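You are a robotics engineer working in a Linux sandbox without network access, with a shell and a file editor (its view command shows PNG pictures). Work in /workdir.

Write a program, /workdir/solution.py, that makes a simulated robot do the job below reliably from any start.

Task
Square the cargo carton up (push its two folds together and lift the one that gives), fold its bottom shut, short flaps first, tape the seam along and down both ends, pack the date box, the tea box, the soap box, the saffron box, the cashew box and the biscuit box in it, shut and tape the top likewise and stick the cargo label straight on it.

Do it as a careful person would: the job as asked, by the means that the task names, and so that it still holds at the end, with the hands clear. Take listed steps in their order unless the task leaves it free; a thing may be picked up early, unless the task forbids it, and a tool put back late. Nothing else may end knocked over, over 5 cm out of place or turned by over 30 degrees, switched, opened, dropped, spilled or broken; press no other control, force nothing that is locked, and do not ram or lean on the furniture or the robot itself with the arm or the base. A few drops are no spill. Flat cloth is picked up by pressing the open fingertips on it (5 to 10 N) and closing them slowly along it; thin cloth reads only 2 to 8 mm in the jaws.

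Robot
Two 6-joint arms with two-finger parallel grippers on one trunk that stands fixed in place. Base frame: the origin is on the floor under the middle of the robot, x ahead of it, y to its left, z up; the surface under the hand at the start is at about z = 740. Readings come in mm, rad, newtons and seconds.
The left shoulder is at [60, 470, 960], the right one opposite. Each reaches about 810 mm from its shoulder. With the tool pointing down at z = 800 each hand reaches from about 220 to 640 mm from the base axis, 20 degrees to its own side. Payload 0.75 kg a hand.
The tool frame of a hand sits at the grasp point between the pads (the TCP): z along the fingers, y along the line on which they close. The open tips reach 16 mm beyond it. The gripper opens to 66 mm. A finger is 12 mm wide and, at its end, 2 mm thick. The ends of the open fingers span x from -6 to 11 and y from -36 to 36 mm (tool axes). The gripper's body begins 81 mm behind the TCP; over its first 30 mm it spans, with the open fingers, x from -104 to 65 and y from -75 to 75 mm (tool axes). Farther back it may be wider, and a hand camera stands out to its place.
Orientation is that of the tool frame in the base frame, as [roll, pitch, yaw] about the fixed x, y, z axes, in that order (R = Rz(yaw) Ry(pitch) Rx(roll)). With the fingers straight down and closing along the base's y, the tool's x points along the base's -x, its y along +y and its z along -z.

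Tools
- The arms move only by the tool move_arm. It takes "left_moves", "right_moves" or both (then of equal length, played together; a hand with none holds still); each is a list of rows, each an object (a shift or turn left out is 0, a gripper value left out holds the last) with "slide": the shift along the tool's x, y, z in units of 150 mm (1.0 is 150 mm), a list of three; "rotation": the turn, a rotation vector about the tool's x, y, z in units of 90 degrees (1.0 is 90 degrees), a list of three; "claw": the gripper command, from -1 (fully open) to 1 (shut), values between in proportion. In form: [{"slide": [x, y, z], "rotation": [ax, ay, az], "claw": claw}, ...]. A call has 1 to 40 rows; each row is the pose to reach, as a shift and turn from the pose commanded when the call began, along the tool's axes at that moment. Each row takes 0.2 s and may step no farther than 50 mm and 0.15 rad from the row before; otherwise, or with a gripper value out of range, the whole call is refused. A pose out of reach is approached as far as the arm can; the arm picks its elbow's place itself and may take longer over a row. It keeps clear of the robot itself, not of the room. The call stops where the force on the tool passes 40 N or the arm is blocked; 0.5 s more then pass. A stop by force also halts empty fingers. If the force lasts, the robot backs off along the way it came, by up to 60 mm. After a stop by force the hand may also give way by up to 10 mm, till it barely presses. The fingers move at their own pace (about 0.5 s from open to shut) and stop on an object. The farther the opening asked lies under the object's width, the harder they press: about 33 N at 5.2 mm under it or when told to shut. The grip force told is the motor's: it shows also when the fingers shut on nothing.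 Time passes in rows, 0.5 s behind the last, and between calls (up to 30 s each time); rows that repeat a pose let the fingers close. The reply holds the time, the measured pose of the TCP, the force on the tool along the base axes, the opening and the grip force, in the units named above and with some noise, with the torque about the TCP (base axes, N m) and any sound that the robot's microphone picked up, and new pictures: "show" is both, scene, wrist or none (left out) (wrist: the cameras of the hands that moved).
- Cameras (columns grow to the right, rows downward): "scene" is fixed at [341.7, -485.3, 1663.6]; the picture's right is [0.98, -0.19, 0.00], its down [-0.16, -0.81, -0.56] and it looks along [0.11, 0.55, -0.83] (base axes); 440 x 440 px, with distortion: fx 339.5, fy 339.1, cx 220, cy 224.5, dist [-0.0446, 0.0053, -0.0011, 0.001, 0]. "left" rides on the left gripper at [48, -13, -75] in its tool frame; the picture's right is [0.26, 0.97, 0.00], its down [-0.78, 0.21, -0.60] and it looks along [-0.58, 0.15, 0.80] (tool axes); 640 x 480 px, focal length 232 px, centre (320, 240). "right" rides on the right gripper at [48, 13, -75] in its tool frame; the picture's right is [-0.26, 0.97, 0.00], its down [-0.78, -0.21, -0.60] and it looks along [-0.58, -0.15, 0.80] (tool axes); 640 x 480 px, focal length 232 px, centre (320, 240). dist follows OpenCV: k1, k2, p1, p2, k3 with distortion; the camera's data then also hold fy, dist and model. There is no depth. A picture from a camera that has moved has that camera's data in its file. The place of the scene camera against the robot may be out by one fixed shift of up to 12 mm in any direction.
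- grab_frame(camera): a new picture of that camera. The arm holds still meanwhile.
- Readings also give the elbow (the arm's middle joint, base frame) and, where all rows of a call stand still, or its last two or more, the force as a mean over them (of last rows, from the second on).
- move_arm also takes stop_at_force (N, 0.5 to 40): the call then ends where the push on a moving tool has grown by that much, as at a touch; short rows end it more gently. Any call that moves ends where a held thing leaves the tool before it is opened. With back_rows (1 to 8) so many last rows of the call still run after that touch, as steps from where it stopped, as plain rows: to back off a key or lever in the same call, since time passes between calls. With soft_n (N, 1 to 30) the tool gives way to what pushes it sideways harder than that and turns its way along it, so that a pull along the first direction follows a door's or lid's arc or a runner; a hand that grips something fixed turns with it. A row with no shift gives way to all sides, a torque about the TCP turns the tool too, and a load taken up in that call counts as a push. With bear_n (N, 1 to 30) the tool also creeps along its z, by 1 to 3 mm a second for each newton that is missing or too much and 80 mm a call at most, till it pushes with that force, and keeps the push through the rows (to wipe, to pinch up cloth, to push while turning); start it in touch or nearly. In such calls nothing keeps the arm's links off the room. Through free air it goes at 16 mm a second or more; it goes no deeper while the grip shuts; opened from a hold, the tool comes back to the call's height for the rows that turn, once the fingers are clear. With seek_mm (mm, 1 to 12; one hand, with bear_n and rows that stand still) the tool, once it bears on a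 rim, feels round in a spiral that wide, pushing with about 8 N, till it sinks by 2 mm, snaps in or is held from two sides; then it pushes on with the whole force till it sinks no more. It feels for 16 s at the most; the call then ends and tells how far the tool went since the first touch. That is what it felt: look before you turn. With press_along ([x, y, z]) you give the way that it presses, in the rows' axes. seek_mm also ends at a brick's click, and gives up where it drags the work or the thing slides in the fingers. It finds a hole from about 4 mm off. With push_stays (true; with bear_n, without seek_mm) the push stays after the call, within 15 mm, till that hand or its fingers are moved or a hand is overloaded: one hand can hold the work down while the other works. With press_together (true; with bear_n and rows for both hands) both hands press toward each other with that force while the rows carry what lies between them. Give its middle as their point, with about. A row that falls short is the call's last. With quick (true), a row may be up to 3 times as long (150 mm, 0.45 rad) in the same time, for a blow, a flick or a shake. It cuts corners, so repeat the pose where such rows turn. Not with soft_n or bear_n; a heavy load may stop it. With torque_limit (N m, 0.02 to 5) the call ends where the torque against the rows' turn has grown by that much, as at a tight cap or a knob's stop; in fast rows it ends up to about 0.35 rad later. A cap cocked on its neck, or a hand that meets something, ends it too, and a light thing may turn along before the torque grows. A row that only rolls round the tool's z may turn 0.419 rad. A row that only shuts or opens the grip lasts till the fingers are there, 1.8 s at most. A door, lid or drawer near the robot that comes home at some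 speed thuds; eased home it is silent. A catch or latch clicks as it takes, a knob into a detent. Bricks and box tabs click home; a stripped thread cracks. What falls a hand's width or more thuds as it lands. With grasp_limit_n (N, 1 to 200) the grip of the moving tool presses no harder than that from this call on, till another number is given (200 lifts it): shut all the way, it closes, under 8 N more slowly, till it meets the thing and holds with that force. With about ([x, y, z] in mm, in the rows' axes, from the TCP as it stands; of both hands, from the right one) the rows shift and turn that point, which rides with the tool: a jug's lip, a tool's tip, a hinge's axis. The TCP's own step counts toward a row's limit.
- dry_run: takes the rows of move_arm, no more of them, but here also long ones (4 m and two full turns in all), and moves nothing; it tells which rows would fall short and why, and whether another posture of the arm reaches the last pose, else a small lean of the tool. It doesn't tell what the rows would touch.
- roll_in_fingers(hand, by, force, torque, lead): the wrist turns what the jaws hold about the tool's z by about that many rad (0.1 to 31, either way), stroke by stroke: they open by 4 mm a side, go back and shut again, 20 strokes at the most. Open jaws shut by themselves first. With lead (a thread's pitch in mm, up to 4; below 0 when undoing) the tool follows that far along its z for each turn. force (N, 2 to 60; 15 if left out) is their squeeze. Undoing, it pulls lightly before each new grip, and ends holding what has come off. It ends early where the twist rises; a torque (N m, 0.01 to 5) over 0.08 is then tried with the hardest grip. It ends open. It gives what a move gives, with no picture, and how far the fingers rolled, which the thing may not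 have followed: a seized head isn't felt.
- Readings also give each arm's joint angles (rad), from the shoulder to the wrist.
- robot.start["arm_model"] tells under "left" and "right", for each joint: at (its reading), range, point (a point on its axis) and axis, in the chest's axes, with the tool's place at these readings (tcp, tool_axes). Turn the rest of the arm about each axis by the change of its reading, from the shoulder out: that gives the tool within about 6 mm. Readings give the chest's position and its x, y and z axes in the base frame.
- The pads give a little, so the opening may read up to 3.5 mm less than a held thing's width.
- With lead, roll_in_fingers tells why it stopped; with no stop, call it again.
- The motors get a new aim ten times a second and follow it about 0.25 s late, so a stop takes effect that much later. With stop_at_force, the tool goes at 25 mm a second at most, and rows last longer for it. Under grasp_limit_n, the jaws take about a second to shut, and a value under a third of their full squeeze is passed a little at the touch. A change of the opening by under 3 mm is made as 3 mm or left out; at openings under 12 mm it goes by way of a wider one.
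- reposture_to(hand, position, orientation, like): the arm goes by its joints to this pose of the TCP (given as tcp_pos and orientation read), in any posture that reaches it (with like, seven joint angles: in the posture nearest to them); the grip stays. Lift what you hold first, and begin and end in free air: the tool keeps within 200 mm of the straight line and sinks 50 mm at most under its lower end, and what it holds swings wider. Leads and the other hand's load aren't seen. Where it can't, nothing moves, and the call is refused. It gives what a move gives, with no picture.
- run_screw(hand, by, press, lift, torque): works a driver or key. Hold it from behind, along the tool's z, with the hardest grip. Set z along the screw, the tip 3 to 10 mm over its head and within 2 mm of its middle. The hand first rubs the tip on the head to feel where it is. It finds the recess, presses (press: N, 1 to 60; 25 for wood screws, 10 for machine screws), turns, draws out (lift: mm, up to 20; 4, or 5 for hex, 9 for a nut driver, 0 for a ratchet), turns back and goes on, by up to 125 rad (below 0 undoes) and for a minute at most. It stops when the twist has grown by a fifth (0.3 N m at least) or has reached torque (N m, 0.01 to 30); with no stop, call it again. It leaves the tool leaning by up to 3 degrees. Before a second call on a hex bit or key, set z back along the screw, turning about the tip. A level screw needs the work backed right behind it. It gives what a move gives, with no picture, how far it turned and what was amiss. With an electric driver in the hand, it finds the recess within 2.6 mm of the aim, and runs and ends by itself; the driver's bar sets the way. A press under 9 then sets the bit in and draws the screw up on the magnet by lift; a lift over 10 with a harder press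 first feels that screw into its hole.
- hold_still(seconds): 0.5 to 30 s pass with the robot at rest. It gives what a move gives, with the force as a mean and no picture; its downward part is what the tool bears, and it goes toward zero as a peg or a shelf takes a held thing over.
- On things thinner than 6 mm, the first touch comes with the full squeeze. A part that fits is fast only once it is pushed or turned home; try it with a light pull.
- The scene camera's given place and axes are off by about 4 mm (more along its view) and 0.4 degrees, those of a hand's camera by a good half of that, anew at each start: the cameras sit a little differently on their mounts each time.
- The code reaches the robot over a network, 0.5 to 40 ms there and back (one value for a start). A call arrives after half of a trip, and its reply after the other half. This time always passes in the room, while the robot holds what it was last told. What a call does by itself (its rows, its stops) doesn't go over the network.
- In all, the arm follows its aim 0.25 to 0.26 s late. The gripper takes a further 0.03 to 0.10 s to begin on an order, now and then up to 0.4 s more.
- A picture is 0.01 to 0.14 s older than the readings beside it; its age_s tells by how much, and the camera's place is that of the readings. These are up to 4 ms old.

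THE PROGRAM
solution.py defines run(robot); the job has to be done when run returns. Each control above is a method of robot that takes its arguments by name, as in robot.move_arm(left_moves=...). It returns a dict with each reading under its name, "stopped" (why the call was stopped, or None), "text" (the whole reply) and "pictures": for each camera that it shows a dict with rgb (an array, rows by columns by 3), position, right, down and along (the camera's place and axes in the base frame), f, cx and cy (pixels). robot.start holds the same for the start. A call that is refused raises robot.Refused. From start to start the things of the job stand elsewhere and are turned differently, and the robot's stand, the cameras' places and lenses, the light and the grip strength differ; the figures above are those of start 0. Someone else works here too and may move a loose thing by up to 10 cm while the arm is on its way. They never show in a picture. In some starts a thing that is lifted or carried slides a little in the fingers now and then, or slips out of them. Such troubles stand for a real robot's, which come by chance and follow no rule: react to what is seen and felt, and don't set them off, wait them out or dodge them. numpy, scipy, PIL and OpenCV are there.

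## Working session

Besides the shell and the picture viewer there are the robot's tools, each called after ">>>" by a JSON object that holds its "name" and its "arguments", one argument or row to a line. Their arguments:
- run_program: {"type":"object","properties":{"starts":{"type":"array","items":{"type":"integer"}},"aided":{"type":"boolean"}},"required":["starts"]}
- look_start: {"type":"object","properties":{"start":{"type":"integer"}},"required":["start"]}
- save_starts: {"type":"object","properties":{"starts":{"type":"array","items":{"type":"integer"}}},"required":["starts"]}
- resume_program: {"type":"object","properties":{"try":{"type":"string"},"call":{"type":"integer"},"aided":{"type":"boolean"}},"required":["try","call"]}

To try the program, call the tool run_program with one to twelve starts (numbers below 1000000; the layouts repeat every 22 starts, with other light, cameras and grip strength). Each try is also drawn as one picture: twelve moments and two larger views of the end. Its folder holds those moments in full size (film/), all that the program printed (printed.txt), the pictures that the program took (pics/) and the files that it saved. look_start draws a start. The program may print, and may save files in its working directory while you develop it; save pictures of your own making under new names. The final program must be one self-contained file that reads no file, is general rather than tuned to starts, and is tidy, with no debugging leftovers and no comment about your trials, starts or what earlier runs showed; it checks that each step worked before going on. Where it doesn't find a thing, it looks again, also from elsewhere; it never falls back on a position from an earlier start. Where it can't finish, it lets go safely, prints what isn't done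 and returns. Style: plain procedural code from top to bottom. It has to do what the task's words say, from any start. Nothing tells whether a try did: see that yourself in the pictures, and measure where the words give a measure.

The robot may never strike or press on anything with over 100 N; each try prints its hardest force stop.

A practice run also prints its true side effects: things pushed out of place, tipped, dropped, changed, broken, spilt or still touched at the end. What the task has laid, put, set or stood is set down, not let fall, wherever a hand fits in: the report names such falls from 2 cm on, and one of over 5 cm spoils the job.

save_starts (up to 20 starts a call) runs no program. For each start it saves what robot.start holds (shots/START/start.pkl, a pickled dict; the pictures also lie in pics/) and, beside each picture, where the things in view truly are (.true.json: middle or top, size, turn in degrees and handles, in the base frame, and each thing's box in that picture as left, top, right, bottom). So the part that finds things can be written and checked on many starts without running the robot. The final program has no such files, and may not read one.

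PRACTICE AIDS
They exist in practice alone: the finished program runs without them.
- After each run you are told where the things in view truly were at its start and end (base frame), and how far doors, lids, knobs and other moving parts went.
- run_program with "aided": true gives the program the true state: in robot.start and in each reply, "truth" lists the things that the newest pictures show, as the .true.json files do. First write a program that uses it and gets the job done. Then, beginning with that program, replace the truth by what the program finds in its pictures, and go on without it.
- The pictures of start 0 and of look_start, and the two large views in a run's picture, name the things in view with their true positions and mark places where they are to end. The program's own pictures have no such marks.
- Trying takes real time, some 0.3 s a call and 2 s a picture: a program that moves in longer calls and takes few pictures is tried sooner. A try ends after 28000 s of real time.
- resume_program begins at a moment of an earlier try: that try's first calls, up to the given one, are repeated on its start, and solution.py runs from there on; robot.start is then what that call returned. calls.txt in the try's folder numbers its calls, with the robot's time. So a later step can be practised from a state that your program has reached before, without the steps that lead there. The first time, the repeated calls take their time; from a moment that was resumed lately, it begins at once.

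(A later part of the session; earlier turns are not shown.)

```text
truly, at the start (base frame, mm): cargo carton middle [470.0, 135.0, 742.0], turned -90.0 degrees; date box middle [479.0, 538.0, 758.0], turned 166.0 degrees; cargo carton inside top [425.0, 135.0, 828.0], turned -90.0 degrees; tea box middle [357.0, 393.0, 760.0], turned 179.0 degrees; soap box middle [395.0, 310.0, 755.0], turned -21.0 degrees; saffron box middle [651.0, 513.0, 751.0], turned -160.0 degrees; cashew box middle [545.0, 437.0, 759.0], turned -111.0 degrees; biscuit box middle [653.0, 427.0, 757.0], turned 173.0 degrees; cargo label middle [370.0, -265.0, 815.0], turned -90.0 degrees; cargo carton back bottom flap middle [376.0, -35.0, 752.0], turned to 0.0 degrees (shut 90.0, open 0.0); cargo carton front bottom flap middle [376.0, 135.0, 742.0], turned to 0.0 degrees (shut 90.0, open 0.0); cargo carton back wall middle [470.0, -35.0, 752.0], turned to 178.0 degrees (shut 90.0, open 0.0); cargo carton left bottom flap middle [380.0, 170.0, 749.0], turned to 0.0 degrees (shut 90.0, open 0.0); cargo carton left wall middle [470.0, 170.0, 749.0], turned to 2.0 degrees (shut 90.0, open 0.0); label feeder middle [396.0, -265.0, 777.0], turned -90.0 degrees; cargo carton back top flap middle [564.0, -35.0, 752.0], turned to 0.0 degrees (shut 90.0, open 0.0)
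truly, at the end (base frame, mm): cargo carton middle [305.0, -59.0, 876.0], turned -28.0 degrees; date box middle [479.0, 538.0, 758.0], turned 166.0 degrees; cargo carton inside top [346.0, 18.0, 921.0], turned -28.0 degrees; tea box middle [357.0, 393.0, 760.0], turned 179.0 degrees; soap box middle [395.0, 310.0, 755.0], turned -21.0 degrees; saffron box middle [651.0, 513.0, 751.0], turned -160.0 degrees; cashew box middle [545.0, 437.0, 759.0], turned -111.0 degrees; biscuit box middle [653.0, 427.0, 757.0], turned 173.0 degrees; cargo label middle [370.0, -265.0, 815.0], turned -90.0 degrees; label feeder middle [396.0, -265.0, 777.0], turned -90.0 degrees; cargo carton back wall middle [392.0, 91.0, 876.0], turned to 92.2 degrees (shut 90.0, open 0.0); red tape gun middle [165.0, -135.0, 860.0], turned 171.0 degrees; cargo carton left wall middle [241.0, 73.0, 876.0], turned to 87.8 degrees (shut 90.0, open 0.0); cargo carton left bottom flap middle [278.0, 52.0, 923.0], turned to 90.1 degrees (shut 90.0, open 0.0); cargo carton back bottom flap middle [372.0, 53.0, 927.0], turned to 90.3 degrees (shut 90.0, open 0.0); cargo carton front bottom flap middle [326.0, -21.0, 927.0], turned to 90.3 degrees (shut 90.0, open 0.0)
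truly, parts that move: cargo carton back bottom flap turns from 90 (shut) to 0 (open) degrees: 0 at the start, -2.6 to 90.3 on the way, 90.3 at the end; cargo carton front bottom flap turns from 90 (shut) to 0 (open) degrees: 0 at the start, -1.5 to 90.3 on the way, 90.3 at the end; cargo carton back wall turns from 90 (shut) to 0 (open) degrees: 178 at the start, 45 to 178 on the way, 92.2 at the end; cargo carton left bottom flap turns from 90 (shut) to 0 (open) degrees: 0 at the start, 0 to 111.9 on the way, 90.1 at the end; cargo carton left wall turns from 90 (shut) to 0 (open) degrees: 2 at the start, 2 to 109.5 on the way, 87.8 at the end; cargo carton back top flap turns from 90 (shut) to 0 (open) degrees: 0 at the start, -4.7 to 0 on the way, 0 at the end; cargo carton left top flap turns from 90 (shut) to 0 (open) degrees: 0 at the start, 0 to 0 on the way, 0 at the end; cargo carton front top flap turns from 90 (shut) to 0 (open) degrees: 0 at the start, -0.2 to 11.8 on the way, -0.2 at the end
Taping is broken off, as the tape gun slipped.
Stopped, as the gun is nowhere to be seen. Not done: tape1, flip, pack, slide, shut2, tape2, label, home.

start 58: the program ran to its end; ended at 587 s after 254 calls; force stops 0; side effects: none; picture: runs/090_start58/film.png
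truly, at the start (base frame, mm): cargo carton middle [513.0, 170.0, 742.0], turned -89.0 degrees; date box middle [296.0, 331.0, 758.0], turned 13.0 degrees; cargo carton inside top [468.0, 170.0, 828.0], turned -89.0 degrees; tea box middle [477.0, 539.0, 760.0], turned -108.0 degrees; soap box middle [312.0, 448.0, 755.0], turned 37.0 degrees; saffron box middle [417.0, 385.0, 751.0], turned -177.0 degrees; cashew box middle [555.0, 346.0, 759.0], turned 10.0 degrees; biscuit box middle [633.0, 425.0, 757.0], turned 176.0 degrees; cargo label middle [312.0, -309.0, 815.0], turned -67.0 degrees; cargo carton back bottom flap middle [421.0, -1.0, 752.0], turned to 0.0 degrees (shut 90.0, open 0.0); cargo carton front bottom flap middle [419.0, 169.0, 742.0], turned to 0.0 degrees (shut 90.0, open 0.0); cargo carton left bottom flap middle [423.0, 205.0, 749.0], turned to 0.0 degrees (shut 90.0, open 0.0); cargo carton back wall middle [515.0, 1.0, 752.0], turned to 178.0 degrees (shut 90.0, open 0.0); cargo carton left wall middle [513.0, 206.0, 749.0], turned to 2.0 degrees (shut 90.0, open 0.0); label feeder middle [336.0, -298.0, 777.0], turned -67.0 degrees; cargo carton back top flap middle [609.0, 2.0, 752.0], turned to 0.0 degrees (shut 90.0, open 0.0)
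truly, at the end (base frame, mm): cargo carton middle [375.0, -125.0, 876.0], turned -31.0 degrees; date box middle [296.0, 331.0, 758.0], turned 13.0 degrees; tea box middle [477.0, 539.0, 760.0], turned -108.0 degrees; soap box middle [312.0, 448.0, 755.0], turned 37.0 degrees; saffron box middle [417.0, 385.0, 751.0], turned -177.0 degrees; cashew box middle [555.0, 346.0, 759.0], turned 10.0 degrees; biscuit box middle [633.0, 425.0, 757.0], turned 176.0 degrees; cargo label middle [312.0, -309.0, 815.0], turned -67.0 degrees; label feeder middle [336.0, -298.0, 777.0], turned -67.0 degrees; cargo carton front bottom flap middle [398.0, -88.0, 927.0], turned to 90.4 degrees (shut 90.0, open 0.0); cargo carton front top flap middle [375.0, -125.0, 783.0], turned to 0.5 degrees (shut 90.0, open 0.0); cargo carton left bottom flap middle [355.0, -13.0, 923.0], turned to 90.1 degrees (shut 90.0, open 0.0); cargo carton left wall middle [319.0, 11.0, 876.0], turned to 87.8 degrees (shut 90.0, open 0.0); cargo carton back bottom flap middle [449.0, -17.0, 927.0], turned to 90.3 degrees (shut 90.0, open 0.0)
truly, parts that move: cargo carton back bottom flap turns from 90 (shut) to 0 (open) degrees: 0 at the start, -2.5 to 90.3 on the way, 90.3 at the end; cargo carton front bottom flap turns from 90 (shut) to 0 (open) degrees: 0 at the start, -1.5 to 90.4 on the way, 90.4 at the end; cargo carton left bottom flap turns from 90 (shut) to 0 (open) degrees: 0 at the start, 0 to 110 on the way, 90.1 at the end; cargo carton back wall turns from 90 (shut) to 0 (open) degrees: 178 at the start, 45 to 178 on the way, 92.3 at the end; cargo carton left wall turns from 90 (shut) to 0 (open) degrees: 2 at the start, 2 to 135 on the way, 87.8 at the end; cargo carton back top flap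 turns from 90 (shut) to 0 (open) degrees: 0 at the start, -1 to 1 on the way, 1 at the end; cargo carton front top flap turns from 90 (shut) to 0 (open) degrees: 0 at the start, 0 to 2.6 on the way, 0.5 at the end; cargo carton right bottom flap turns from 90 (shut) to 0 (open) degrees: -0 at the start, -0 to 111.2 on the way, 90.6 at the end
Taping is broken off, as the tape gun slipped.
Stopped, as the gun is nowhere to be seen. Not done: tape1, flip, pack, slide, shut2, tape2, label, home.

start 59: the program ran to its end; ended at 1009 s after 394 calls; force stops 0; side effects: parcel gun is still touched; picture: runs/090_start59/film.png
truly, at the start (base frame, mm): cargo carton middle [370.0, 135.0, 742.0], turned -90.0 degrees; date box middle [543.0, 393.0, 758.0], turned -116.0 degrees; cargo carton inside top [325.0, 135.0, 828.0], turned -90.0 degrees; tea box middle [430.0, 392.0, 760.0], turned 12.0 degrees; soap box middle [392.0, 303.0, 755.0], turned -179.0 degrees; saffron box middle [273.0, 359.0, 751.0], turned 15.0 degrees; cashew box middle [484.0, 522.0, 759.0], turned -122.0 degrees; biscuit box middle [263.0, 542.0, 757.0], turned -77.0 degrees; cargo label middle [270.0, -265.0, 815.0], turned -90.0 degrees; cargo carton back bottom flap middle [276.0, -35.0, 752.0], turned to 0.0 degrees (shut 90.0, open 0.0); cargo carton back wall middle [370.0, -35.0, 752.0], turned to 178.0 degrees (shut 90.0, open 0.0); cargo carton front bottom flap middle [276.0, 135.0, 742.0], turned to 0.0 degrees (shut 90.0, open 0.0); cargo carton left bottom flap middle [280.0, 170.0, 749.0], turned to 0.0 degrees (shut 90.0, open 0.0); cargo carton left wall middle [370.0, 170.0, 749.0], turned to 2.0 degrees (shut 90.0, open 0.0); cargo carton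 back top flap middle [464.0, -35.0, 752.0], turned to 0.0 degrees (shut 90.0, open 0.0); cargo carton front top flap middle [464.0, 135.0, 742.0], turned to 0.0 degrees (shut 90.0, open 0.0)
truly, at the end (base frame, mm): cargo carton middle [332.0, -79.0, 876.0], turned -44.0 degrees; date box middle [543.0, 393.0, 758.0], turned -116.0 degrees; cargo carton inside top [392.0, -16.0, 921.0], turned -44.0 degrees; tea box middle [430.0, 392.0, 760.0], turned 12.0 degrees; soap box middle [392.0, 303.0, 755.0], turned -179.0 degrees; saffron box middle [273.0, 359.0, 751.0], turned 15.0 degrees; cashew box middle [484.0, 522.0, 759.0], turned -122.0 degrees; biscuit box middle [263.0, 542.0, 757.0], turned -77.0 degrees; cargo label middle [270.0, -265.0, 815.0], turned -90.0 degrees; label feeder middle [296.0, -265.0, 777.0], turned -90.0 degrees; cargo carton left wall middle [306.0, 66.0, 876.0], turned to 87.8 degrees (shut 90.0, open 0.0); cargo carton front bottom flap middle [362.0, -48.0, 927.0], turned to 90.0 degrees (shut 90.0, open 0.0); cargo carton left bottom flap middle [336.0, 35.0, 923.0], turned to 89.7 degrees (shut 90.0, open 0.0); cargo carton front top flap middle [331.0, -80.0, 783.0], turned to -1.2 degrees (shut 90.0, open 0.0); cargo carton left top flap middle [307.0, 65.0, 787.0], turned to 1.7 degrees (shut 90.0, open 0.0); cargo carton back wall middle [457.0, 42.0, 876.0], turned to 92.2 degrees (shut 90.0, open 0.0)
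truly, parts that move: cargo carton back bottom flap turns from 90 (shut) to 0 (open) degrees: 0 at the start, -2.5 to 90.3 on the way, 90 at the end; cargo carton back wall turns from 90 (shut) to 0 (open) degrees: 178 at the start, 45 to 178 on the way, 92.2 at the end; cargo carton front bottom flap turns from 90 (shut) to 0 (open) degrees: 0 at the start, -1.5 to 90.4 on the way, 90 at the end; cargo carton left bottom flap turns from 90 (shut) to 0 (open) degrees: 0 at the start, 0 to 113.1 on the way, 89.7 at the end; cargo carton left wall turns from 90 (shut) to 0 (open) degrees: 2 at the start, 2 to 108.9 on the way, 87.8 at the end; cargo carton back top flap turns from 90 (shut) to 0 (open) degrees: 0 at the start, -2 to 7.4 on the way, 3.3 at the end; cargo carton front top flap turns from 90 (shut) to 0 (open) degrees: 0 at the start, -1.2 to 5.4 on the way, -1.2 at the end; cargo carton left top flap turns from 90 (shut) to 0 (open) degrees: 0 at the start, 0 to 5.9 on the way, 1.7 at the end
Taping is broken off, as the tape gun slipped.
Stopped, as the gun is nowhere to be seen. Not done: tape1, flip, pack, slide, shut2, tape2, label, home.

start 60: the program ran to its end; ended at 689 s after 289 calls; force stops 0; side effects: none; picture: runs/090_start60/film.png
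truly, at the start (base frame, mm): cargo carton middle [379.0, 94.0, 742.0], turned -62.0 degrees; date box middle [321.0, 297.0, 758.0], turned -12.0 degrees; cargo carton inside top [340.0, 73.0, 828.0], turned -62.0 degrees; tea box middle [330.0, 413.0, 760.0], turned -136.0 degrees; soap box middle [448.0, 299.0, 755.0], turned 9.0 degrees; saffron box middle [430.0, 470.0, 751.0], turned -7.0 degrees; cashew box middle [532.0, 422.0, 759.0], turned -59.0 degrees; biscuit box middle [701.0, 401.0, 757.0], turned -116.0 degrees; cargo label middle [303.0, -315.0, 815.0], turned -76.0 degrees; cargo carton left bottom flap middle [283.0, 82.0, 749.0], turned to 0.0 degrees (shut 90.0, open 0.0); cargo carton front bottom flap middle [296.0, 50.0, 742.0], turned to 0.0 degrees (shut 90.0, open 0.0); cargo carton left wall middle [362.0, 125.0, 749.0], turned to 2.0 degrees (shut 90.0, open 0.0); cargo carton back bottom flap middle [377.0, -100.0, 752.0], turned to 0.0 degrees (shut 90.0, open 0.0); cargo carton back wall middle [460.0, -55.0, 752.0], turned to 178.0 degrees (shut 90.0, open 0.0); cargo carton left top flap middle [441.0, 168.0, 749.0], turned to 0.0 degrees (shut 90.0, open 0.0); cargo carton front top flap middle [461.0, 139.0, 742.0], turned to 0.0 degrees (shut 90.0, open 0.0)
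truly, at the end (base frame, mm): cargo carton middle [387.0, -136.0, 876.0], turned -39.0 degrees; date box middle [321.0, 297.0, 758.0], turned -12.0 degrees; cargo carton inside top [441.0, -68.0, 921.0], turned -39.0 degrees; tea box middle [330.0, 413.0, 760.0], turned -136.0 degrees; soap box middle [448.0, 299.0, 755.0], turned 9.0 degrees; saffron box middle [430.0, 470.0, 751.0], turned -7.0 degrees; cashew box middle [532.0, 422.0, 759.0], turned -59.0 degrees; biscuit box middle [701.0, 401.0, 757.0], turned -116.0 degrees; cargo label middle [303.0, -315.0, 815.0], turned -76.0 degrees; label feeder middle [328.0, -309.0, 777.0], turned -76.0 degrees; cargo carton front bottom flap middle [414.0, -102.0, 927.0], turned to 90.4 degrees (shut 90.0, open 0.0); cargo carton right bottom flap middle [505.0, -117.0, 923.0], turned to 90.6 degrees (shut 90.0, open 0.0); cargo carton front top flap middle [387.0, -135.0, 783.0], turned to 0.9 degrees (shut 90.0, open 0.0); cargo carton right wall middle [538.0, -145.0, 876.0], turned to 88.4 degrees (shut 90.0, open 0.0); cargo carton left bottom flap middle [381.0, -21.0, 923.0], turned to 90.1 degrees (shut 90.0, open 0.0); cargo carton back bottom flap middle [472.0, -36.0, 927.0], turned to 90.3 degrees (shut 90.0, open 0.0)
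truly, parts that move: cargo carton left bottom flap turns from 90 (shut) to 0 (open) degrees: 0 at the start, 0 to 111.1 on the way, 90.1 at the end; cargo carton front bottom flap turns from 90 (shut) to 0 (open) degrees: 0 at the start, -1.5 to 90.4 on the way, 90.4 at the end; cargo carton left wall turns from 90 (shut) to 0 (open) degrees: 2 at the start, 2 to 109.6 on the way, 88.4 at the end; cargo carton back bottom flap turns from 90 (shut) to 0 (open) degrees: 0 at the start, -2.5 to 90.3 on the way, 90.3 at the end; cargo carton back wall turns from 90 (shut) to 0 (open) degrees: 178 at the start, 45 to 178 on the way, 91.6 at the end; cargo carton left top flap turns from 90 (shut) to 0 (open) degrees: 0 at the start, 0 to 0 on the way, 0 at the end; cargo carton front top flap turns from 90 (shut) to 0 (open) degrees: 0 at the start, 0 to 6.3 on the way, 0.9 at the end; cargo carton back top flap turns from 90 (shut) to 0 (open) degrees: 0 at the start, -1.5 to 0 on the way, -1.3 at the end
Taping is broken off, as the tape gun slipped.
Stopped, as the gun is nowhere to be seen. Not done: tape1, flip, pack, slide, shut2, tape2, label, home.

start 61: the program ran to its end; ended at 655 s after 284 calls; force stops 0; side effects: parcel gun is still touched; picture: runs/090_start61/film.png
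truly, at the start (base frame, mm): cargo carton middle [470.0, 135.0, 742.0], turned -90.0 degrees; date box middle [499.0, 539.0, 758.0], turned 81.0 degrees; cargo carton inside top [425.0, 135.0, 828.0], turned -90.0 degrees; tea box middle [314.0, 501.0, 760.0], turned -101.0 degrees; soap box middle [408.0, 320.0, 755.0], turned 5.0 degrees; saffron box middle [636.0, 523.0, 751.0], turned 153.0 degrees; cashew box middle [503.0, 422.0, 759.0], turned 122.0 degrees; biscuit box middle [656.0, 339.0, 757.0], turned -107.0 degrees; cargo label middle [370.0, -265.0, 815.0], turned -90.0 degrees; cargo carton back bottom flap middle [376.0, -35.0, 752.0], turned to 0.0 degrees (shut 90.0, open 0.0); cargo carton front bottom flap middle [376.0, 135.0, 742.0], turned to 0.0 degrees (shut 90.0, open 0.0); cargo carton left bottom flap middle [380.0, 170.0, 749.0], turned to 0.0 degrees (shut 90.0, open 0.0); cargo carton back wall middle [470.0, -35.0, 752.0], turned to 178.0 degrees (shut 90.0, open 0.0); cargo carton left wall middle [470.0, 170.0, 749.0], turned to 2.0 degrees (shut 90.0, open 0.0); cargo carton back top flap middle [564.0, -35.0, 752.0], turned to 0.0 degrees (shut 90.0, open 0.0); label feeder middle [396.0, -265.0, 777.0], turned -90.0 degrees
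truly, at the end (base frame, mm): cargo carton middle [339.0, -123.0, 876.0], turned -34.0 degrees; date box middle [499.0, 539.0, 758.0], turned 81.0 degrees; cargo carton inside top [387.0, -51.0, 921.0], turned -34.0 degrees; tea box middle [314.0, 501.0, 760.0], turned -101.0 degrees; soap box middle [408.0, 320.0, 755.0], turned 5.0 degrees; saffron box middle [636.0, 523.0, 751.0], turned 153.0 degrees; cashew box middle [503.0, 422.0, 759.0], turned 122.0 degrees; biscuit box middle [656.0, 339.0, 757.0], turned -107.0 degrees; cargo label middle [370.0, -265.0, 815.0], turned -90.0 degrees; label feeder middle [396.0, -265.0, 777.0], turned -90.0 degrees; red tape gun middle [235.0, 113.0, 867.0], turned 112.0 degrees; cargo carton front bottom flap middle [363.0, -87.0, 927.0], turned to 89.9 degrees (shut 90.0, open 0.0); cargo carton right bottom flap middle [456.0, -96.0, 923.0], turned to 89.7 degrees (shut 90.0, open 0.0); cargo carton right wall middle [491.0, -121.0, 876.0], turned to 87.7 degrees (shut 90.0, open 0.0); cargo carton front top flap middle [339.0, -122.0, 783.0], turned to 1.1 degrees (shut 90.0, open 0.0); cargo carton left bottom flap middle [324.0, -10.0, 923.0], turned to 89.7 degrees (shut 90.0, open 0.0)
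truly, parts that move: cargo carton back bottom flap turns from 90 (shut) to 0 (open) degrees: 0 at the start, -2.7 to 90.3 on the way, 89.9 at the end; cargo carton front bottom flap turns from 90 (shut) to 0 (open) degrees: 0 at the start, -1.5 to 90.3 on the way, 89.9 at the end; cargo carton left bottom flap turns from 90 (shut) to 0 (open) degrees: 0 at the start, 0 to 112.6 on the way, 89.7 at the end; cargo carton back wall turns from 90 (shut) to 0 (open) degrees: 178 at the start, 45 to 178 on the way, 92.3 at the end; cargo carton left wall turns from 90 (shut) to 0 (open) degrees: 2 at the start, 2 to 110.4 on the way, 87.7 at the end; cargo carton back top flap turns from 90 (shut) to 0 (open) degrees: 0 at the start, -2 to 1 on the way, -0.1 at the end; cargo carton left top flap turns from 90 (shut) to 0 (open) degrees: 0 at the start, 0 to 0 on the way, -0 at the end; cargo carton front top flap turns from 90 (shut) to 0 (open) degrees: 0 at the start, 0 to 4.3 on the way, 1.1 at the end
Taping is broken off, as the tape gun slipped.
Stopped, as the right arm is held up. Not done: tape1, flip, pack, slide, shut2, tape2, label, home.

start 62: the program ran to its end; ended at 649 s after 262 calls; force stops 0; side effects: none; picture: runs/090_start62/film.png
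truly, at the start (base frame, mm): cargo carton middle [383.0, 102.0, 742.0], turned -86.0 degrees; date box middle [331.0, 334.0, 758.0], turned 96.0 degrees; cargo carton inside top [339.0, 99.0, 828.0], turned -86.0 degrees; tea box middle [611.0, 442.0, 760.0], turned 66.0 degrees; soap box middle [308.0, 450.0, 755.0], turned -153.0 degrees; saffron box middle [509.0, 341.0, 751.0], turned -74.0 degrees; cashew box middle [619.0, 306.0, 759.0], turned 99.0 degrees; biscuit box middle [453.0, 475.0, 757.0], turned -20.0 degrees; cargo label middle [292.0, -286.0, 815.0], turned -101.0 degrees; cargo carton back bottom flap middle [300.0, -74.0, 752.0], turned to 0.0 degrees (shut 90.0, open 0.0); cargo carton front bottom flap middle [289.0, 96.0, 742.0], turned to 0.0 degrees (shut 90.0, open 0.0); cargo carton back wall middle [394.0, -68.0, 752.0], turned to 178.0 degrees (shut 90.0, open 0.0); cargo carton left bottom flap middle [291.0, 131.0, 749.0], turned to 0.0 degrees (shut 90.0, open 0.0); cargo carton left wall middle [381.0, 137.0, 749.0], turned to 2.0 degrees (shut 90.0, open 0.0); cargo carton back top flap middle [488.0, -62.0, 752.0], turned to 0.0 degrees (shut 90.0, open 0.0); cargo carton front top flap middle [477.0, 108.0, 742.0], turned to 0.0 degrees (shut 90.0, open 0.0)
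truly, at the end (base frame, mm): cargo carton middle [446.0, -165.0, 876.0], turned -24.0 degrees; date box middle [331.0, 334.0, 758.0], turned 96.0 degrees; cargo carton inside top [482.0, -86.0, 921.0], turned -24.0 degrees; tea box middle [611.0, 442.0, 760.0], turned 66.0 degrees; soap box middle [308.0, 450.0, 755.0], turned -153.0 degrees; saffron box middle [509.0, 341.0, 751.0], turned -74.0 degrees; cashew box middle [619.0, 306.0, 759.0], turned 99.0 degrees; biscuit box middle [453.0, 475.0, 757.0], turned -20.0 degrees; cargo label middle [292.0, -286.0, 815.0], turned -101.0 degrees; label feeder middle [318.0, -291.0, 777.0], turned -101.0 degrees; cargo carton front bottom flap middle [464.0, -126.0, 927.0], turned to 90.4 degrees (shut 90.0, open 0.0); cargo carton front top flap middle [446.0, -164.0, 783.0], turned to 1.4 degrees (shut 90.0, open 0.0); red tape gun middle [252.0, -122.0, 769.0], turned -80.0 degrees; cargo carton left bottom flap middle [412.0, -57.0, 923.0], turned to 90.1 degrees (shut 90.0, open 0.0); cargo carton left wall middle [374.0, -37.0, 876.0], turned to 87.8 degrees (shut 90.0, open 0.0); cargo carton back bottom flap middle [505.0, -49.0, 927.0], turned to 90.3 degrees (shut 90.0, open 0.0)
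truly, parts that move: cargo carton back bottom flap turns from 90 (shut) to 0 (open) degrees: 0 at the start, -2.7 to 90.3 on the way, 90.3 at the end; cargo carton front bottom flap turns from 90 (shut) to 0 (open) degrees: 0 at the start, -1.5 to 90.4 on the way, 90.4 at the end; cargo carton back wall turns from 90 (shut) to 0 (open) degrees: 178 at the start, 45 to 178 on the way, 92.2 at the end; cargo carton left bottom flap turns from 90 (shut) to 0 (open) degrees: 0 at the start, 0 to 111.2 on the way, 90.1 at the end; cargo carton left wall turns from 90 (shut) to 0 (open) degrees: 2 at the start, 2 to 109.7 on the way, 87.8 at the end; cargo carton back top flap turns from 90 (shut) to 0 (open) degrees: 0 at the start, -1.9 to 0.6 on the way, 0.6 at the end; cargo carton front top flap turns from 90 (shut) to 0 (open) degrees: 0 at the start, 0 to 5.2 on the way, 1.4 at the end; cargo carton left top flap turns from 90 (shut) to 0 (open) degrees: 0 at the start, -0.1 to 0 on the way, -0.1 at the end
Taping is broken off, as the tape gun slipped.
Stopped, as a pose is out of reach. Not done: tape1, flip, pack, slide, shut2, tape2, label, home.

start 63: the program ran to its end; ended at 952 s after 394 calls; force stops 0; side effects: none; picture: runs/090_start63/film.png
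truly, at the start (base frame, mm): cargo carton middle [431.0, 49.0, 742.0], turned -86.0 degrees; date box middle [582.0, 430.0, 758.0], turned 165.0 degrees; cargo carton inside top [387.0, 46.0, 828.0], turned -86.0 degrees; tea box middle [388.0, 330.0, 760.0], turned 153.0 degrees; soap box middle [521.0, 283.0, 755.0], turned -1.0 degrees; saffron box middle [428.0, 425.0, 751.0], turned 74.0 degrees; cashew box middle [697.0, 258.0, 759.0], turned 9.0 degrees; biscuit box middle [639.0, 337.0, 757.0], turned 14.0 degrees; cargo label middle [377.0, -334.0, 815.0], turned -95.0 degrees; cargo carton front bottom flap middle [338.0, 42.0, 742.0], turned to 0.0 degrees (shut 90.0, open 0.0); cargo carton left bottom flap middle [339.0, 78.0, 749.0], turned to 0.0 degrees (shut 90.0, open 0.0); cargo carton back bottom flap middle [350.0, -127.0, 752.0], turned to 0.0 degrees (shut 90.0, open 0.0); cargo carton left wall middle [429.0, 84.0, 749.0], turned to 2.0 degrees (shut 90.0, open 0.0); cargo carton back wall middle [444.0, -120.0, 752.0], turned to 178.0 degrees (shut 90.0, open 0.0); cargo carton left top flap middle [518.0, 91.0, 749.0], turned to 0.0 degrees (shut 90.0, open 0.0); cargo carton front top flap middle [525.0, 56.0, 742.0], turned to 0.0 degrees (shut 90.0, open 0.0)
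truly, at the end (base frame, mm): cargo carton middle [398.0, -113.0, 876.0], turned -32.0 degrees; date box middle [582.0, 430.0, 758.0], turned 165.0 degrees; cargo carton inside top [444.0, -39.0, 921.0], turned -32.0 degrees; tea box middle [388.0, 330.0, 760.0], turned 153.0 degrees; soap box middle [521.0, 283.0, 755.0], turned -1.0 degrees; saffron box middle [428.0, 425.0, 751.0], turned 74.0 degrees; cashew box middle [697.0, 258.0, 759.0], turned 9.0 degrees; biscuit box middle [639.0, 337.0, 757.0], turned 14.0 degrees; cargo label middle [377.0, -334.0, 815.0], turned -95.0 degrees; label feeder middle [403.0, -336.0, 777.0], turned -95.0 degrees; cargo carton front bottom flap middle [421.0, -77.0, 927.0], turned to 90.2 degrees (shut 90.0, open 0.0); cargo carton front top flap middle [398.0, -114.0, 783.0], turned to -1.6 degrees (shut 90.0, open 0.0); cargo carton right bottom flap middle [514.0, -81.0, 923.0], turned to 90.0 degrees (shut 90.0, open 0.0); cargo carton left wall middle [343.0, 23.0, 876.0], turned to 87.8 degrees (shut 90.0, open 0.0); cargo carton right wall middle [550.0, -105.0, 876.0], turned to 87.8 degrees (shut 90.0, open 0.0); cargo carton left bottom flap middle [379.0, -1.0, 923.0], turned to 90.0 degrees (shut 90.0, open 0.0)
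truly, parts that move: cargo carton front bottom flap turns from 90 (shut) to 0 (open) degrees: 0 at the start, -1.5 to 90.4 on the way, 90.2 at the end; cargo carton left bottom flap turns from 90 (shut) to 0 (open) degrees: 0 at the start, 0 to 115 on the way, 90 at the end; cargo carton back bottom flap turns from 90 (shut) to 0 (open) degrees: 0 at the start, -2.5 to 90.3 on the way, 90.2 at the end; cargo carton left wall turns from 90 (shut) to 0 (open) degrees: 2 at the start, 2 to 106.2 on the way, 87.8 at the end; cargo carton back wall turns from 90 (shut) to 0 (open) degrees: 178 at the start, 45 to 178 on the way, 92.2 at the end; cargo carton left top flap turns from 90 (shut) to 0 (open) degrees: 0 at the start, -0.2 to 0 on the way, -0.2 at the end; cargo carton front top flap turns from 90 (shut) to 0 (open) degrees: 0 at the start, -7.1 to 3.5 on the way, -1.6 at the end; cargo carton right bottom flap turns from 90 (shut) to 0 (open) degrees: -0 at the start, -0 to 111.4 on the way, 90 at the end
Taping is broken off, as the tape gun slipped.
Stopped, as the gun is nowhere to be seen. Not done: tape1, flip, pack, slide, shut2, tape2, label, home.

start 66: the program ran to its end; ended at 711 s after 300 calls; force stops 0; side effects: parcel gun is still touched; picture: runs/090_start66/film.png
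truly, at the start (base frame, mm): cargo carton middle [427.0, 107.0, 742.0], turned -73.0 degrees; date box middle [347.0, 339.0, 758.0], turned -76.0 degrees; cargo carton inside top [385.0, 94.0, 828.0], turned -73.0 degrees; tea box middle [352.0, 494.0, 760.0], turned -90.0 degrees; soap box middle [657.0, 161.0, 755.0], turned 98.0 degrees; saffron box middle [480.0, 331.0, 751.0], turned -47.0 degrees; cashew box middle [605.0, 279.0, 759.0], turned 175.0 degrees; biscuit box middle [533.0, 547.0, 757.0], turned 87.0 degrees; cargo label middle [360.0, -310.0, 815.0], turned -65.0 degrees; cargo carton left wall middle [417.0, 141.0, 749.0], turned to 2.0 degrees (shut 90.0, open 0.0); cargo carton back bottom flap middle [387.0, -83.0, 752.0], turned to 0.0 degrees (shut 90.0, open 0.0); cargo carton left top flap middle [503.0, 167.0, 749.0], turned to 0.0 degrees (shut 90.0, open 0.0); cargo carton front bottom flap middle [338.0, 80.0, 742.0], turned to 0.0 degrees (shut 90.0, open 0.0); cargo carton left bottom flap middle [331.0, 115.0, 749.0], turned to 0.0 degrees (shut 90.0, open 0.0); cargo carton front top flap middle [517.0, 135.0, 742.0], turned to 0.0 degrees (shut 90.0, open 0.0); cargo carton back wall middle [477.0, -55.0, 752.0], turned to 178.0 degrees (shut 90.0, open 0.0)
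truly, at the end (base frame, mm): cargo carton middle [426.0, -112.0, 876.0], turned -31.0 degrees; date box middle [347.0, 339.0, 758.0], turned -76.0 degrees; cargo carton inside top [470.0, -37.0, 921.0], turned -31.0 degrees; tea box middle [352.0, 494.0, 760.0], turned -90.0 degrees; soap box middle [657.0, 161.0, 755.0], turned 98.0 degrees; saffron box middle [480.0, 331.0, 751.0], turned -47.0 degrees; cashew box middle [605.0, 279.0, 759.0], turned 175.0 degrees; biscuit box middle [533.0, 547.0, 757.0], turned 87.0 degrees; cargo label middle [360.0, -310.0, 815.0], turned -65.0 degrees; label feeder middle [383.0, -299.0, 777.0], turned -65.0 degrees; red tape gun middle [281.0, 63.0, 871.0], turned 149.0 degrees; cargo carton front bottom flap middle [448.0, -74.0, 927.0], turned to 90.0 degrees (shut 90.0, open 0.0); cargo carton front top flap middle [426.0, -112.0, 783.0], turned to 0.2 degrees (shut 90.0, open 0.0); cargo carton left wall middle [368.0, 24.0, 876.0], turned to 87.8 degrees (shut 90.0, open 0.0); cargo carton right bottom flap middle [541.0, -77.0, 923.0], turned to 89.7 degrees (shut 90.0, open 0.0)
truly, parts that move: cargo carton left wall turns from 90 (shut) to 0 (open) degrees: 2 at the start, 2 to 107.6 on the way, 87.8 at the end; cargo carton back bottom flap turns from 90 (shut) to 0 (open) degrees: 0 at the start, -2.4 to 90.3 on the way, 89.9 at the end; cargo carton left top flap turns from 90 (shut) to 0 (open) degrees: 0 at the start, 0 to 0 on the way, -0 at the end; cargo carton front bottom flap turns from 90 (shut) to 0 (open) degrees: 0 at the start, -1.5 to 90.4 on the way, 90 at the end; cargo carton left bottom flap turns from 90 (shut) to 0 (open) degrees: 0 at the start, 0 to 115.8 on the way, 89.7 at the end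; cargo carton front top flap turns from 90 (shut) to 0 (open) degrees: 0 at the start, 0 to 5.1 on the way, 0.2 at the end; cargo carton back wall turns from 90 (shut) to 0 (open) degrees: 178 at the start, 45 to 178 on the way, 92.2 at the end; cargo carton back top flap turns from 90 (shut) to 0 (open) degrees: 0 at the start, -2.9 to 0.2 on the way, -0.6 at the end
Taping is broken off, as the tape gun slipped.
Stopped, as the right arm is held up. Not done: tape1, flip, pack, slide, shut2, tape2, label, home.

start 46: the program ran to its end; ended at 675 s after 275 calls; force stops 0; side effects: none; picture: runs/090_start46/film.png
truly, at the start (base frame, mm): cargo carton middle [429.0, 113.0, 742.0], turned -90.0 degrees; date box middle [290.0, 383.0, 758.0], turned 61.0 degrees; cargo carton inside top [385.0, 113.0, 828.0], turned -90.0 degrees; tea box middle [294.0, 512.0, 760.0], turned -140.0 degrees; soap box middle [408.0, 487.0, 755.0], turned -170.0 degrees; saffron box middle [554.0, 280.0, 751.0], turned -179.0 degrees; cashew box middle [462.0, 308.0, 759.0], turned 63.0 degrees; biscuit box middle [582.0, 381.0, 757.0], turned -111.0 degrees; cargo label middle [302.0, -287.0, 815.0], turned -119.0 degrees; cargo carton back bottom flap middle [334.0, -56.0, 752.0], turned to 0.0 degrees (shut 90.0, open 0.0); cargo carton front bottom flap middle [335.0, 113.0, 742.0], turned to 0.0 degrees (shut 90.0, open 0.0); cargo carton left bottom flap middle [339.0, 149.0, 749.0], turned to 0.0 degrees (shut 90.0, open 0.0); cargo carton back wall middle [428.0, -57.0, 752.0], turned to 178.0 degrees (shut 90.0, open 0.0); cargo carton left wall middle [429.0, 148.0, 749.0], turned to 2.0 degrees (shut 90.0, open 0.0); cargo carton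 back top flap middle [522.0, -58.0, 752.0], turned to 0.0 degrees (shut 90.0, open 0.0); cargo carton front top flap middle [523.0, 112.0, 742.0], turned to 0.0 degrees (shut 90.0, open 0.0)
truly, at the end (base frame, mm): cargo carton middle [481.0, -186.0, 876.0], turned -15.0 degrees; date box middle [290.0, 383.0, 758.0], turned 61.0 degrees; cargo carton inside top [504.0, -102.0, 921.0], turned -15.0 degrees; tea box middle [294.0, 512.0, 760.0], turned -140.0 degrees; soap box middle [408.0, 487.0, 755.0], turned -170.0 degrees; saffron box middle [554.0, 280.0, 751.0], turned -179.0 degrees; cashew box middle [462.0, 308.0, 759.0], turned 63.0 degrees; biscuit box middle [582.0, 381.0, 757.0], turned -111.0 degrees; cargo label middle [302.0, -287.0, 815.0], turned -119.0 degrees; label feeder middle [325.0, -300.0, 777.0], turned -119.0 degrees; cargo carton front bottom flap middle [492.0, -144.0, 927.0], turned to 90.3 degrees (shut 90.0, open 0.0); cargo carton left bottom flap middle [430.0, -84.0, 923.0], turned to 90.1 degrees (shut 90.0, open 0.0); cargo carton front top flap middle [481.0, -186.0, 783.0], turned to -0.1 degrees (shut 90.0, open 0.0); cargo carton left wall middle [389.0, -71.0, 876.0], turned to 87.8 degrees (shut 90.0, open 0.0); cargo carton back bottom flap middle [521.0, -62.0, 927.0], turned to 90.3 degrees (shut 90.0, open 0.0); cargo carton left top flap middle [390.0, -71.0, 787.0], turned to 1.5 degrees (shut 90.0, open 0.0)
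truly, parts that move: cargo carton back bottom flap turns from 90 (shut) to 0 (open) degrees: 0 at the start, -2.5 to 90.3 on the way, 90.3 at the end; cargo carton front bottom flap turns from 90 (shut) to 0 (open) degrees: 0 at the start, -1.5 to 90.4 on the way, 90.3 at the end; cargo carton left bottom flap turns from 90 (shut) to 0 (open) degrees: 0 at the start, 0 to 111.3 on the way, 90.1 at the end; cargo carton back wall turns from 90 (shut) to 0 (open) degrees: 178 at the start, 45 to 178 on the way, 92.2 at the end; cargo carton left wall turns from 90 (shut) to 0 (open) degrees: 2 at the start, 2 to 109.5 on the way, 87.8 at the end; cargo carton back top flap turns from 90 (shut) to 0 (open) degrees: 0 at the start, -2.5 to 1.5 on the way, 1 at the end; cargo carton front top flap turns from 90 (shut) to 0 (open) degrees: 0 at the start, -0.1 to 6.6 on the way, -0.1 at the end; cargo carton left top flap turns from 90 (shut) to 0 (open) degrees: 0 at the start, 0 to 1.7 on the way, 1.5 at the end
Taping is broken off, as the tape gun slipped.
Stopped, as the right arm is held up. Not done: tape1, flip, pack, slide, shut2, tape2, label, home.
```

```bash
cd /workdir; cat dev/x2.py; cat dev/s.sh; cat dev/b.sh; ls runs | tail -30; wc -l src/p?.py
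```

```text
# emulated slips: DROPS = list of (text in where(), number of the occurrence)
DICE = {}
def emulate(hand, path):
    k = max(1, int(len(path) * DICE['d'].uniform(0.1, 0.95))); n = min(len(path), k + 3); held = ARM[hand]['held']; ARM[hand]['held'] = held[:0]
    play({hand: path[:n]}, {hand: ([None] * k + [66] * 3)[:n]}); grip(hand, 66); grip(hand, 0); ARM[hand]['held'] = held
    say('!! DROP', where(), k, len(path), path[k - 1][0]); resync(hand); return False
def due(hand):
    if 'd' not in DICE:
        DICE['d'] = np.random.default_rng(int(abs(H['gauge'][0]) * 1e4)); DICE['plan'] = PLAN(DICE['d']); DICE['count'] = {}
    if not len(ARM[hand]['held']) or gap_of(hand) < 0.4: return False
    f = [x.name for x in traceback.extract_stack() if x.name in DICE['plan']]
    if not f: return False
    DICE['count'][f[-1]] = DICE['count'].get(f[-1], 0) + 1
    return DICE['count'][f[-1]] in DICE['plan'][f[-1]]
_travel, _glide = travel, glide
def travel(hand, *poses, gap=None):
    if due(hand): return emulate(hand, route(hand, best_run(hand, poses)[1][0], gap_of(hand)))
    return _travel(hand, *poses, gap=gap)
def glide(hand, *poses, **k):
    if len(poses) == 9 and 'carry_by_flap' in where() and due(hand):
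        st = [aim_of(hand)] + list(poses)
        return emulate(hand, [between(a, b, (i + 1) / n) for a, b in zip(st, st[1:]) for n in [steps_between(a, b, 10, 5.7)] for i in range(n)])
    return _glide(hand, *poses, **k)
#!/bin/bash
# s.sh run : unusual lines of all starts
r=${1:--}; [ $r = - ] && r=$(ls /workdir/runs | sort | tail -1 | cut -c1-3)
for d in $(ls -d /workdir/runs/${r}_* | sort -t t -k3 -n); do echo "## $(basename $d)"; grep -E '!!|NEED|REFUSED|locate|tape False|see_label|^[0-9]+ label|Error|drag [^c]|laid.*(False|t[1-9])' $d/out.txt | grep -v "heard: snap$\|locate carton" | sed 's/; the commanded pose is now the measured one//; s/out of reach, approached as far as the arm can/OOR/; s/the held thing left the tool/LEFT/' | cut -c1-${2:-170}; done
#!/bin/bash
# usage: b.sh 'SHOW={..};RESUME=(..);STOP=..' [extra files] : builds the dev solution
cd /workdir; o="$1"; shift
{ cat src/p?.py; cat dev/harness.py; echo "SHOW={};RESUME=None;STOP=None;EXP={}"; [ -f dev/probes.py ] && cat dev/probes.py; echo "$o"; for f in "$@"; do cat $f; done; } > solution.py
python3 -m py_compile solution.py
088_start32
088_start33
088_start35
088_start37
088_start38
088_start39
089_start28
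089_start32
089_start33
089_start38
089_start41
089_start44
089_start45
089_start47
089_start49
089_start53
089_start54
089_start55
090_start46
090_start53
090_start55
090_start56
090_start57
090_start58
090_start59
090_start60
090_start61
090_start62
090_start63
090_start66
  498 src/p1.py
  360 src/p2.py
  203 src/p3.py
  211 src/p4.py
  136 src/p5.py
  206 src/p6.py
  179 src/p7.py
  120 src/p8.py
   36 src/p9.py
 1949 total
```

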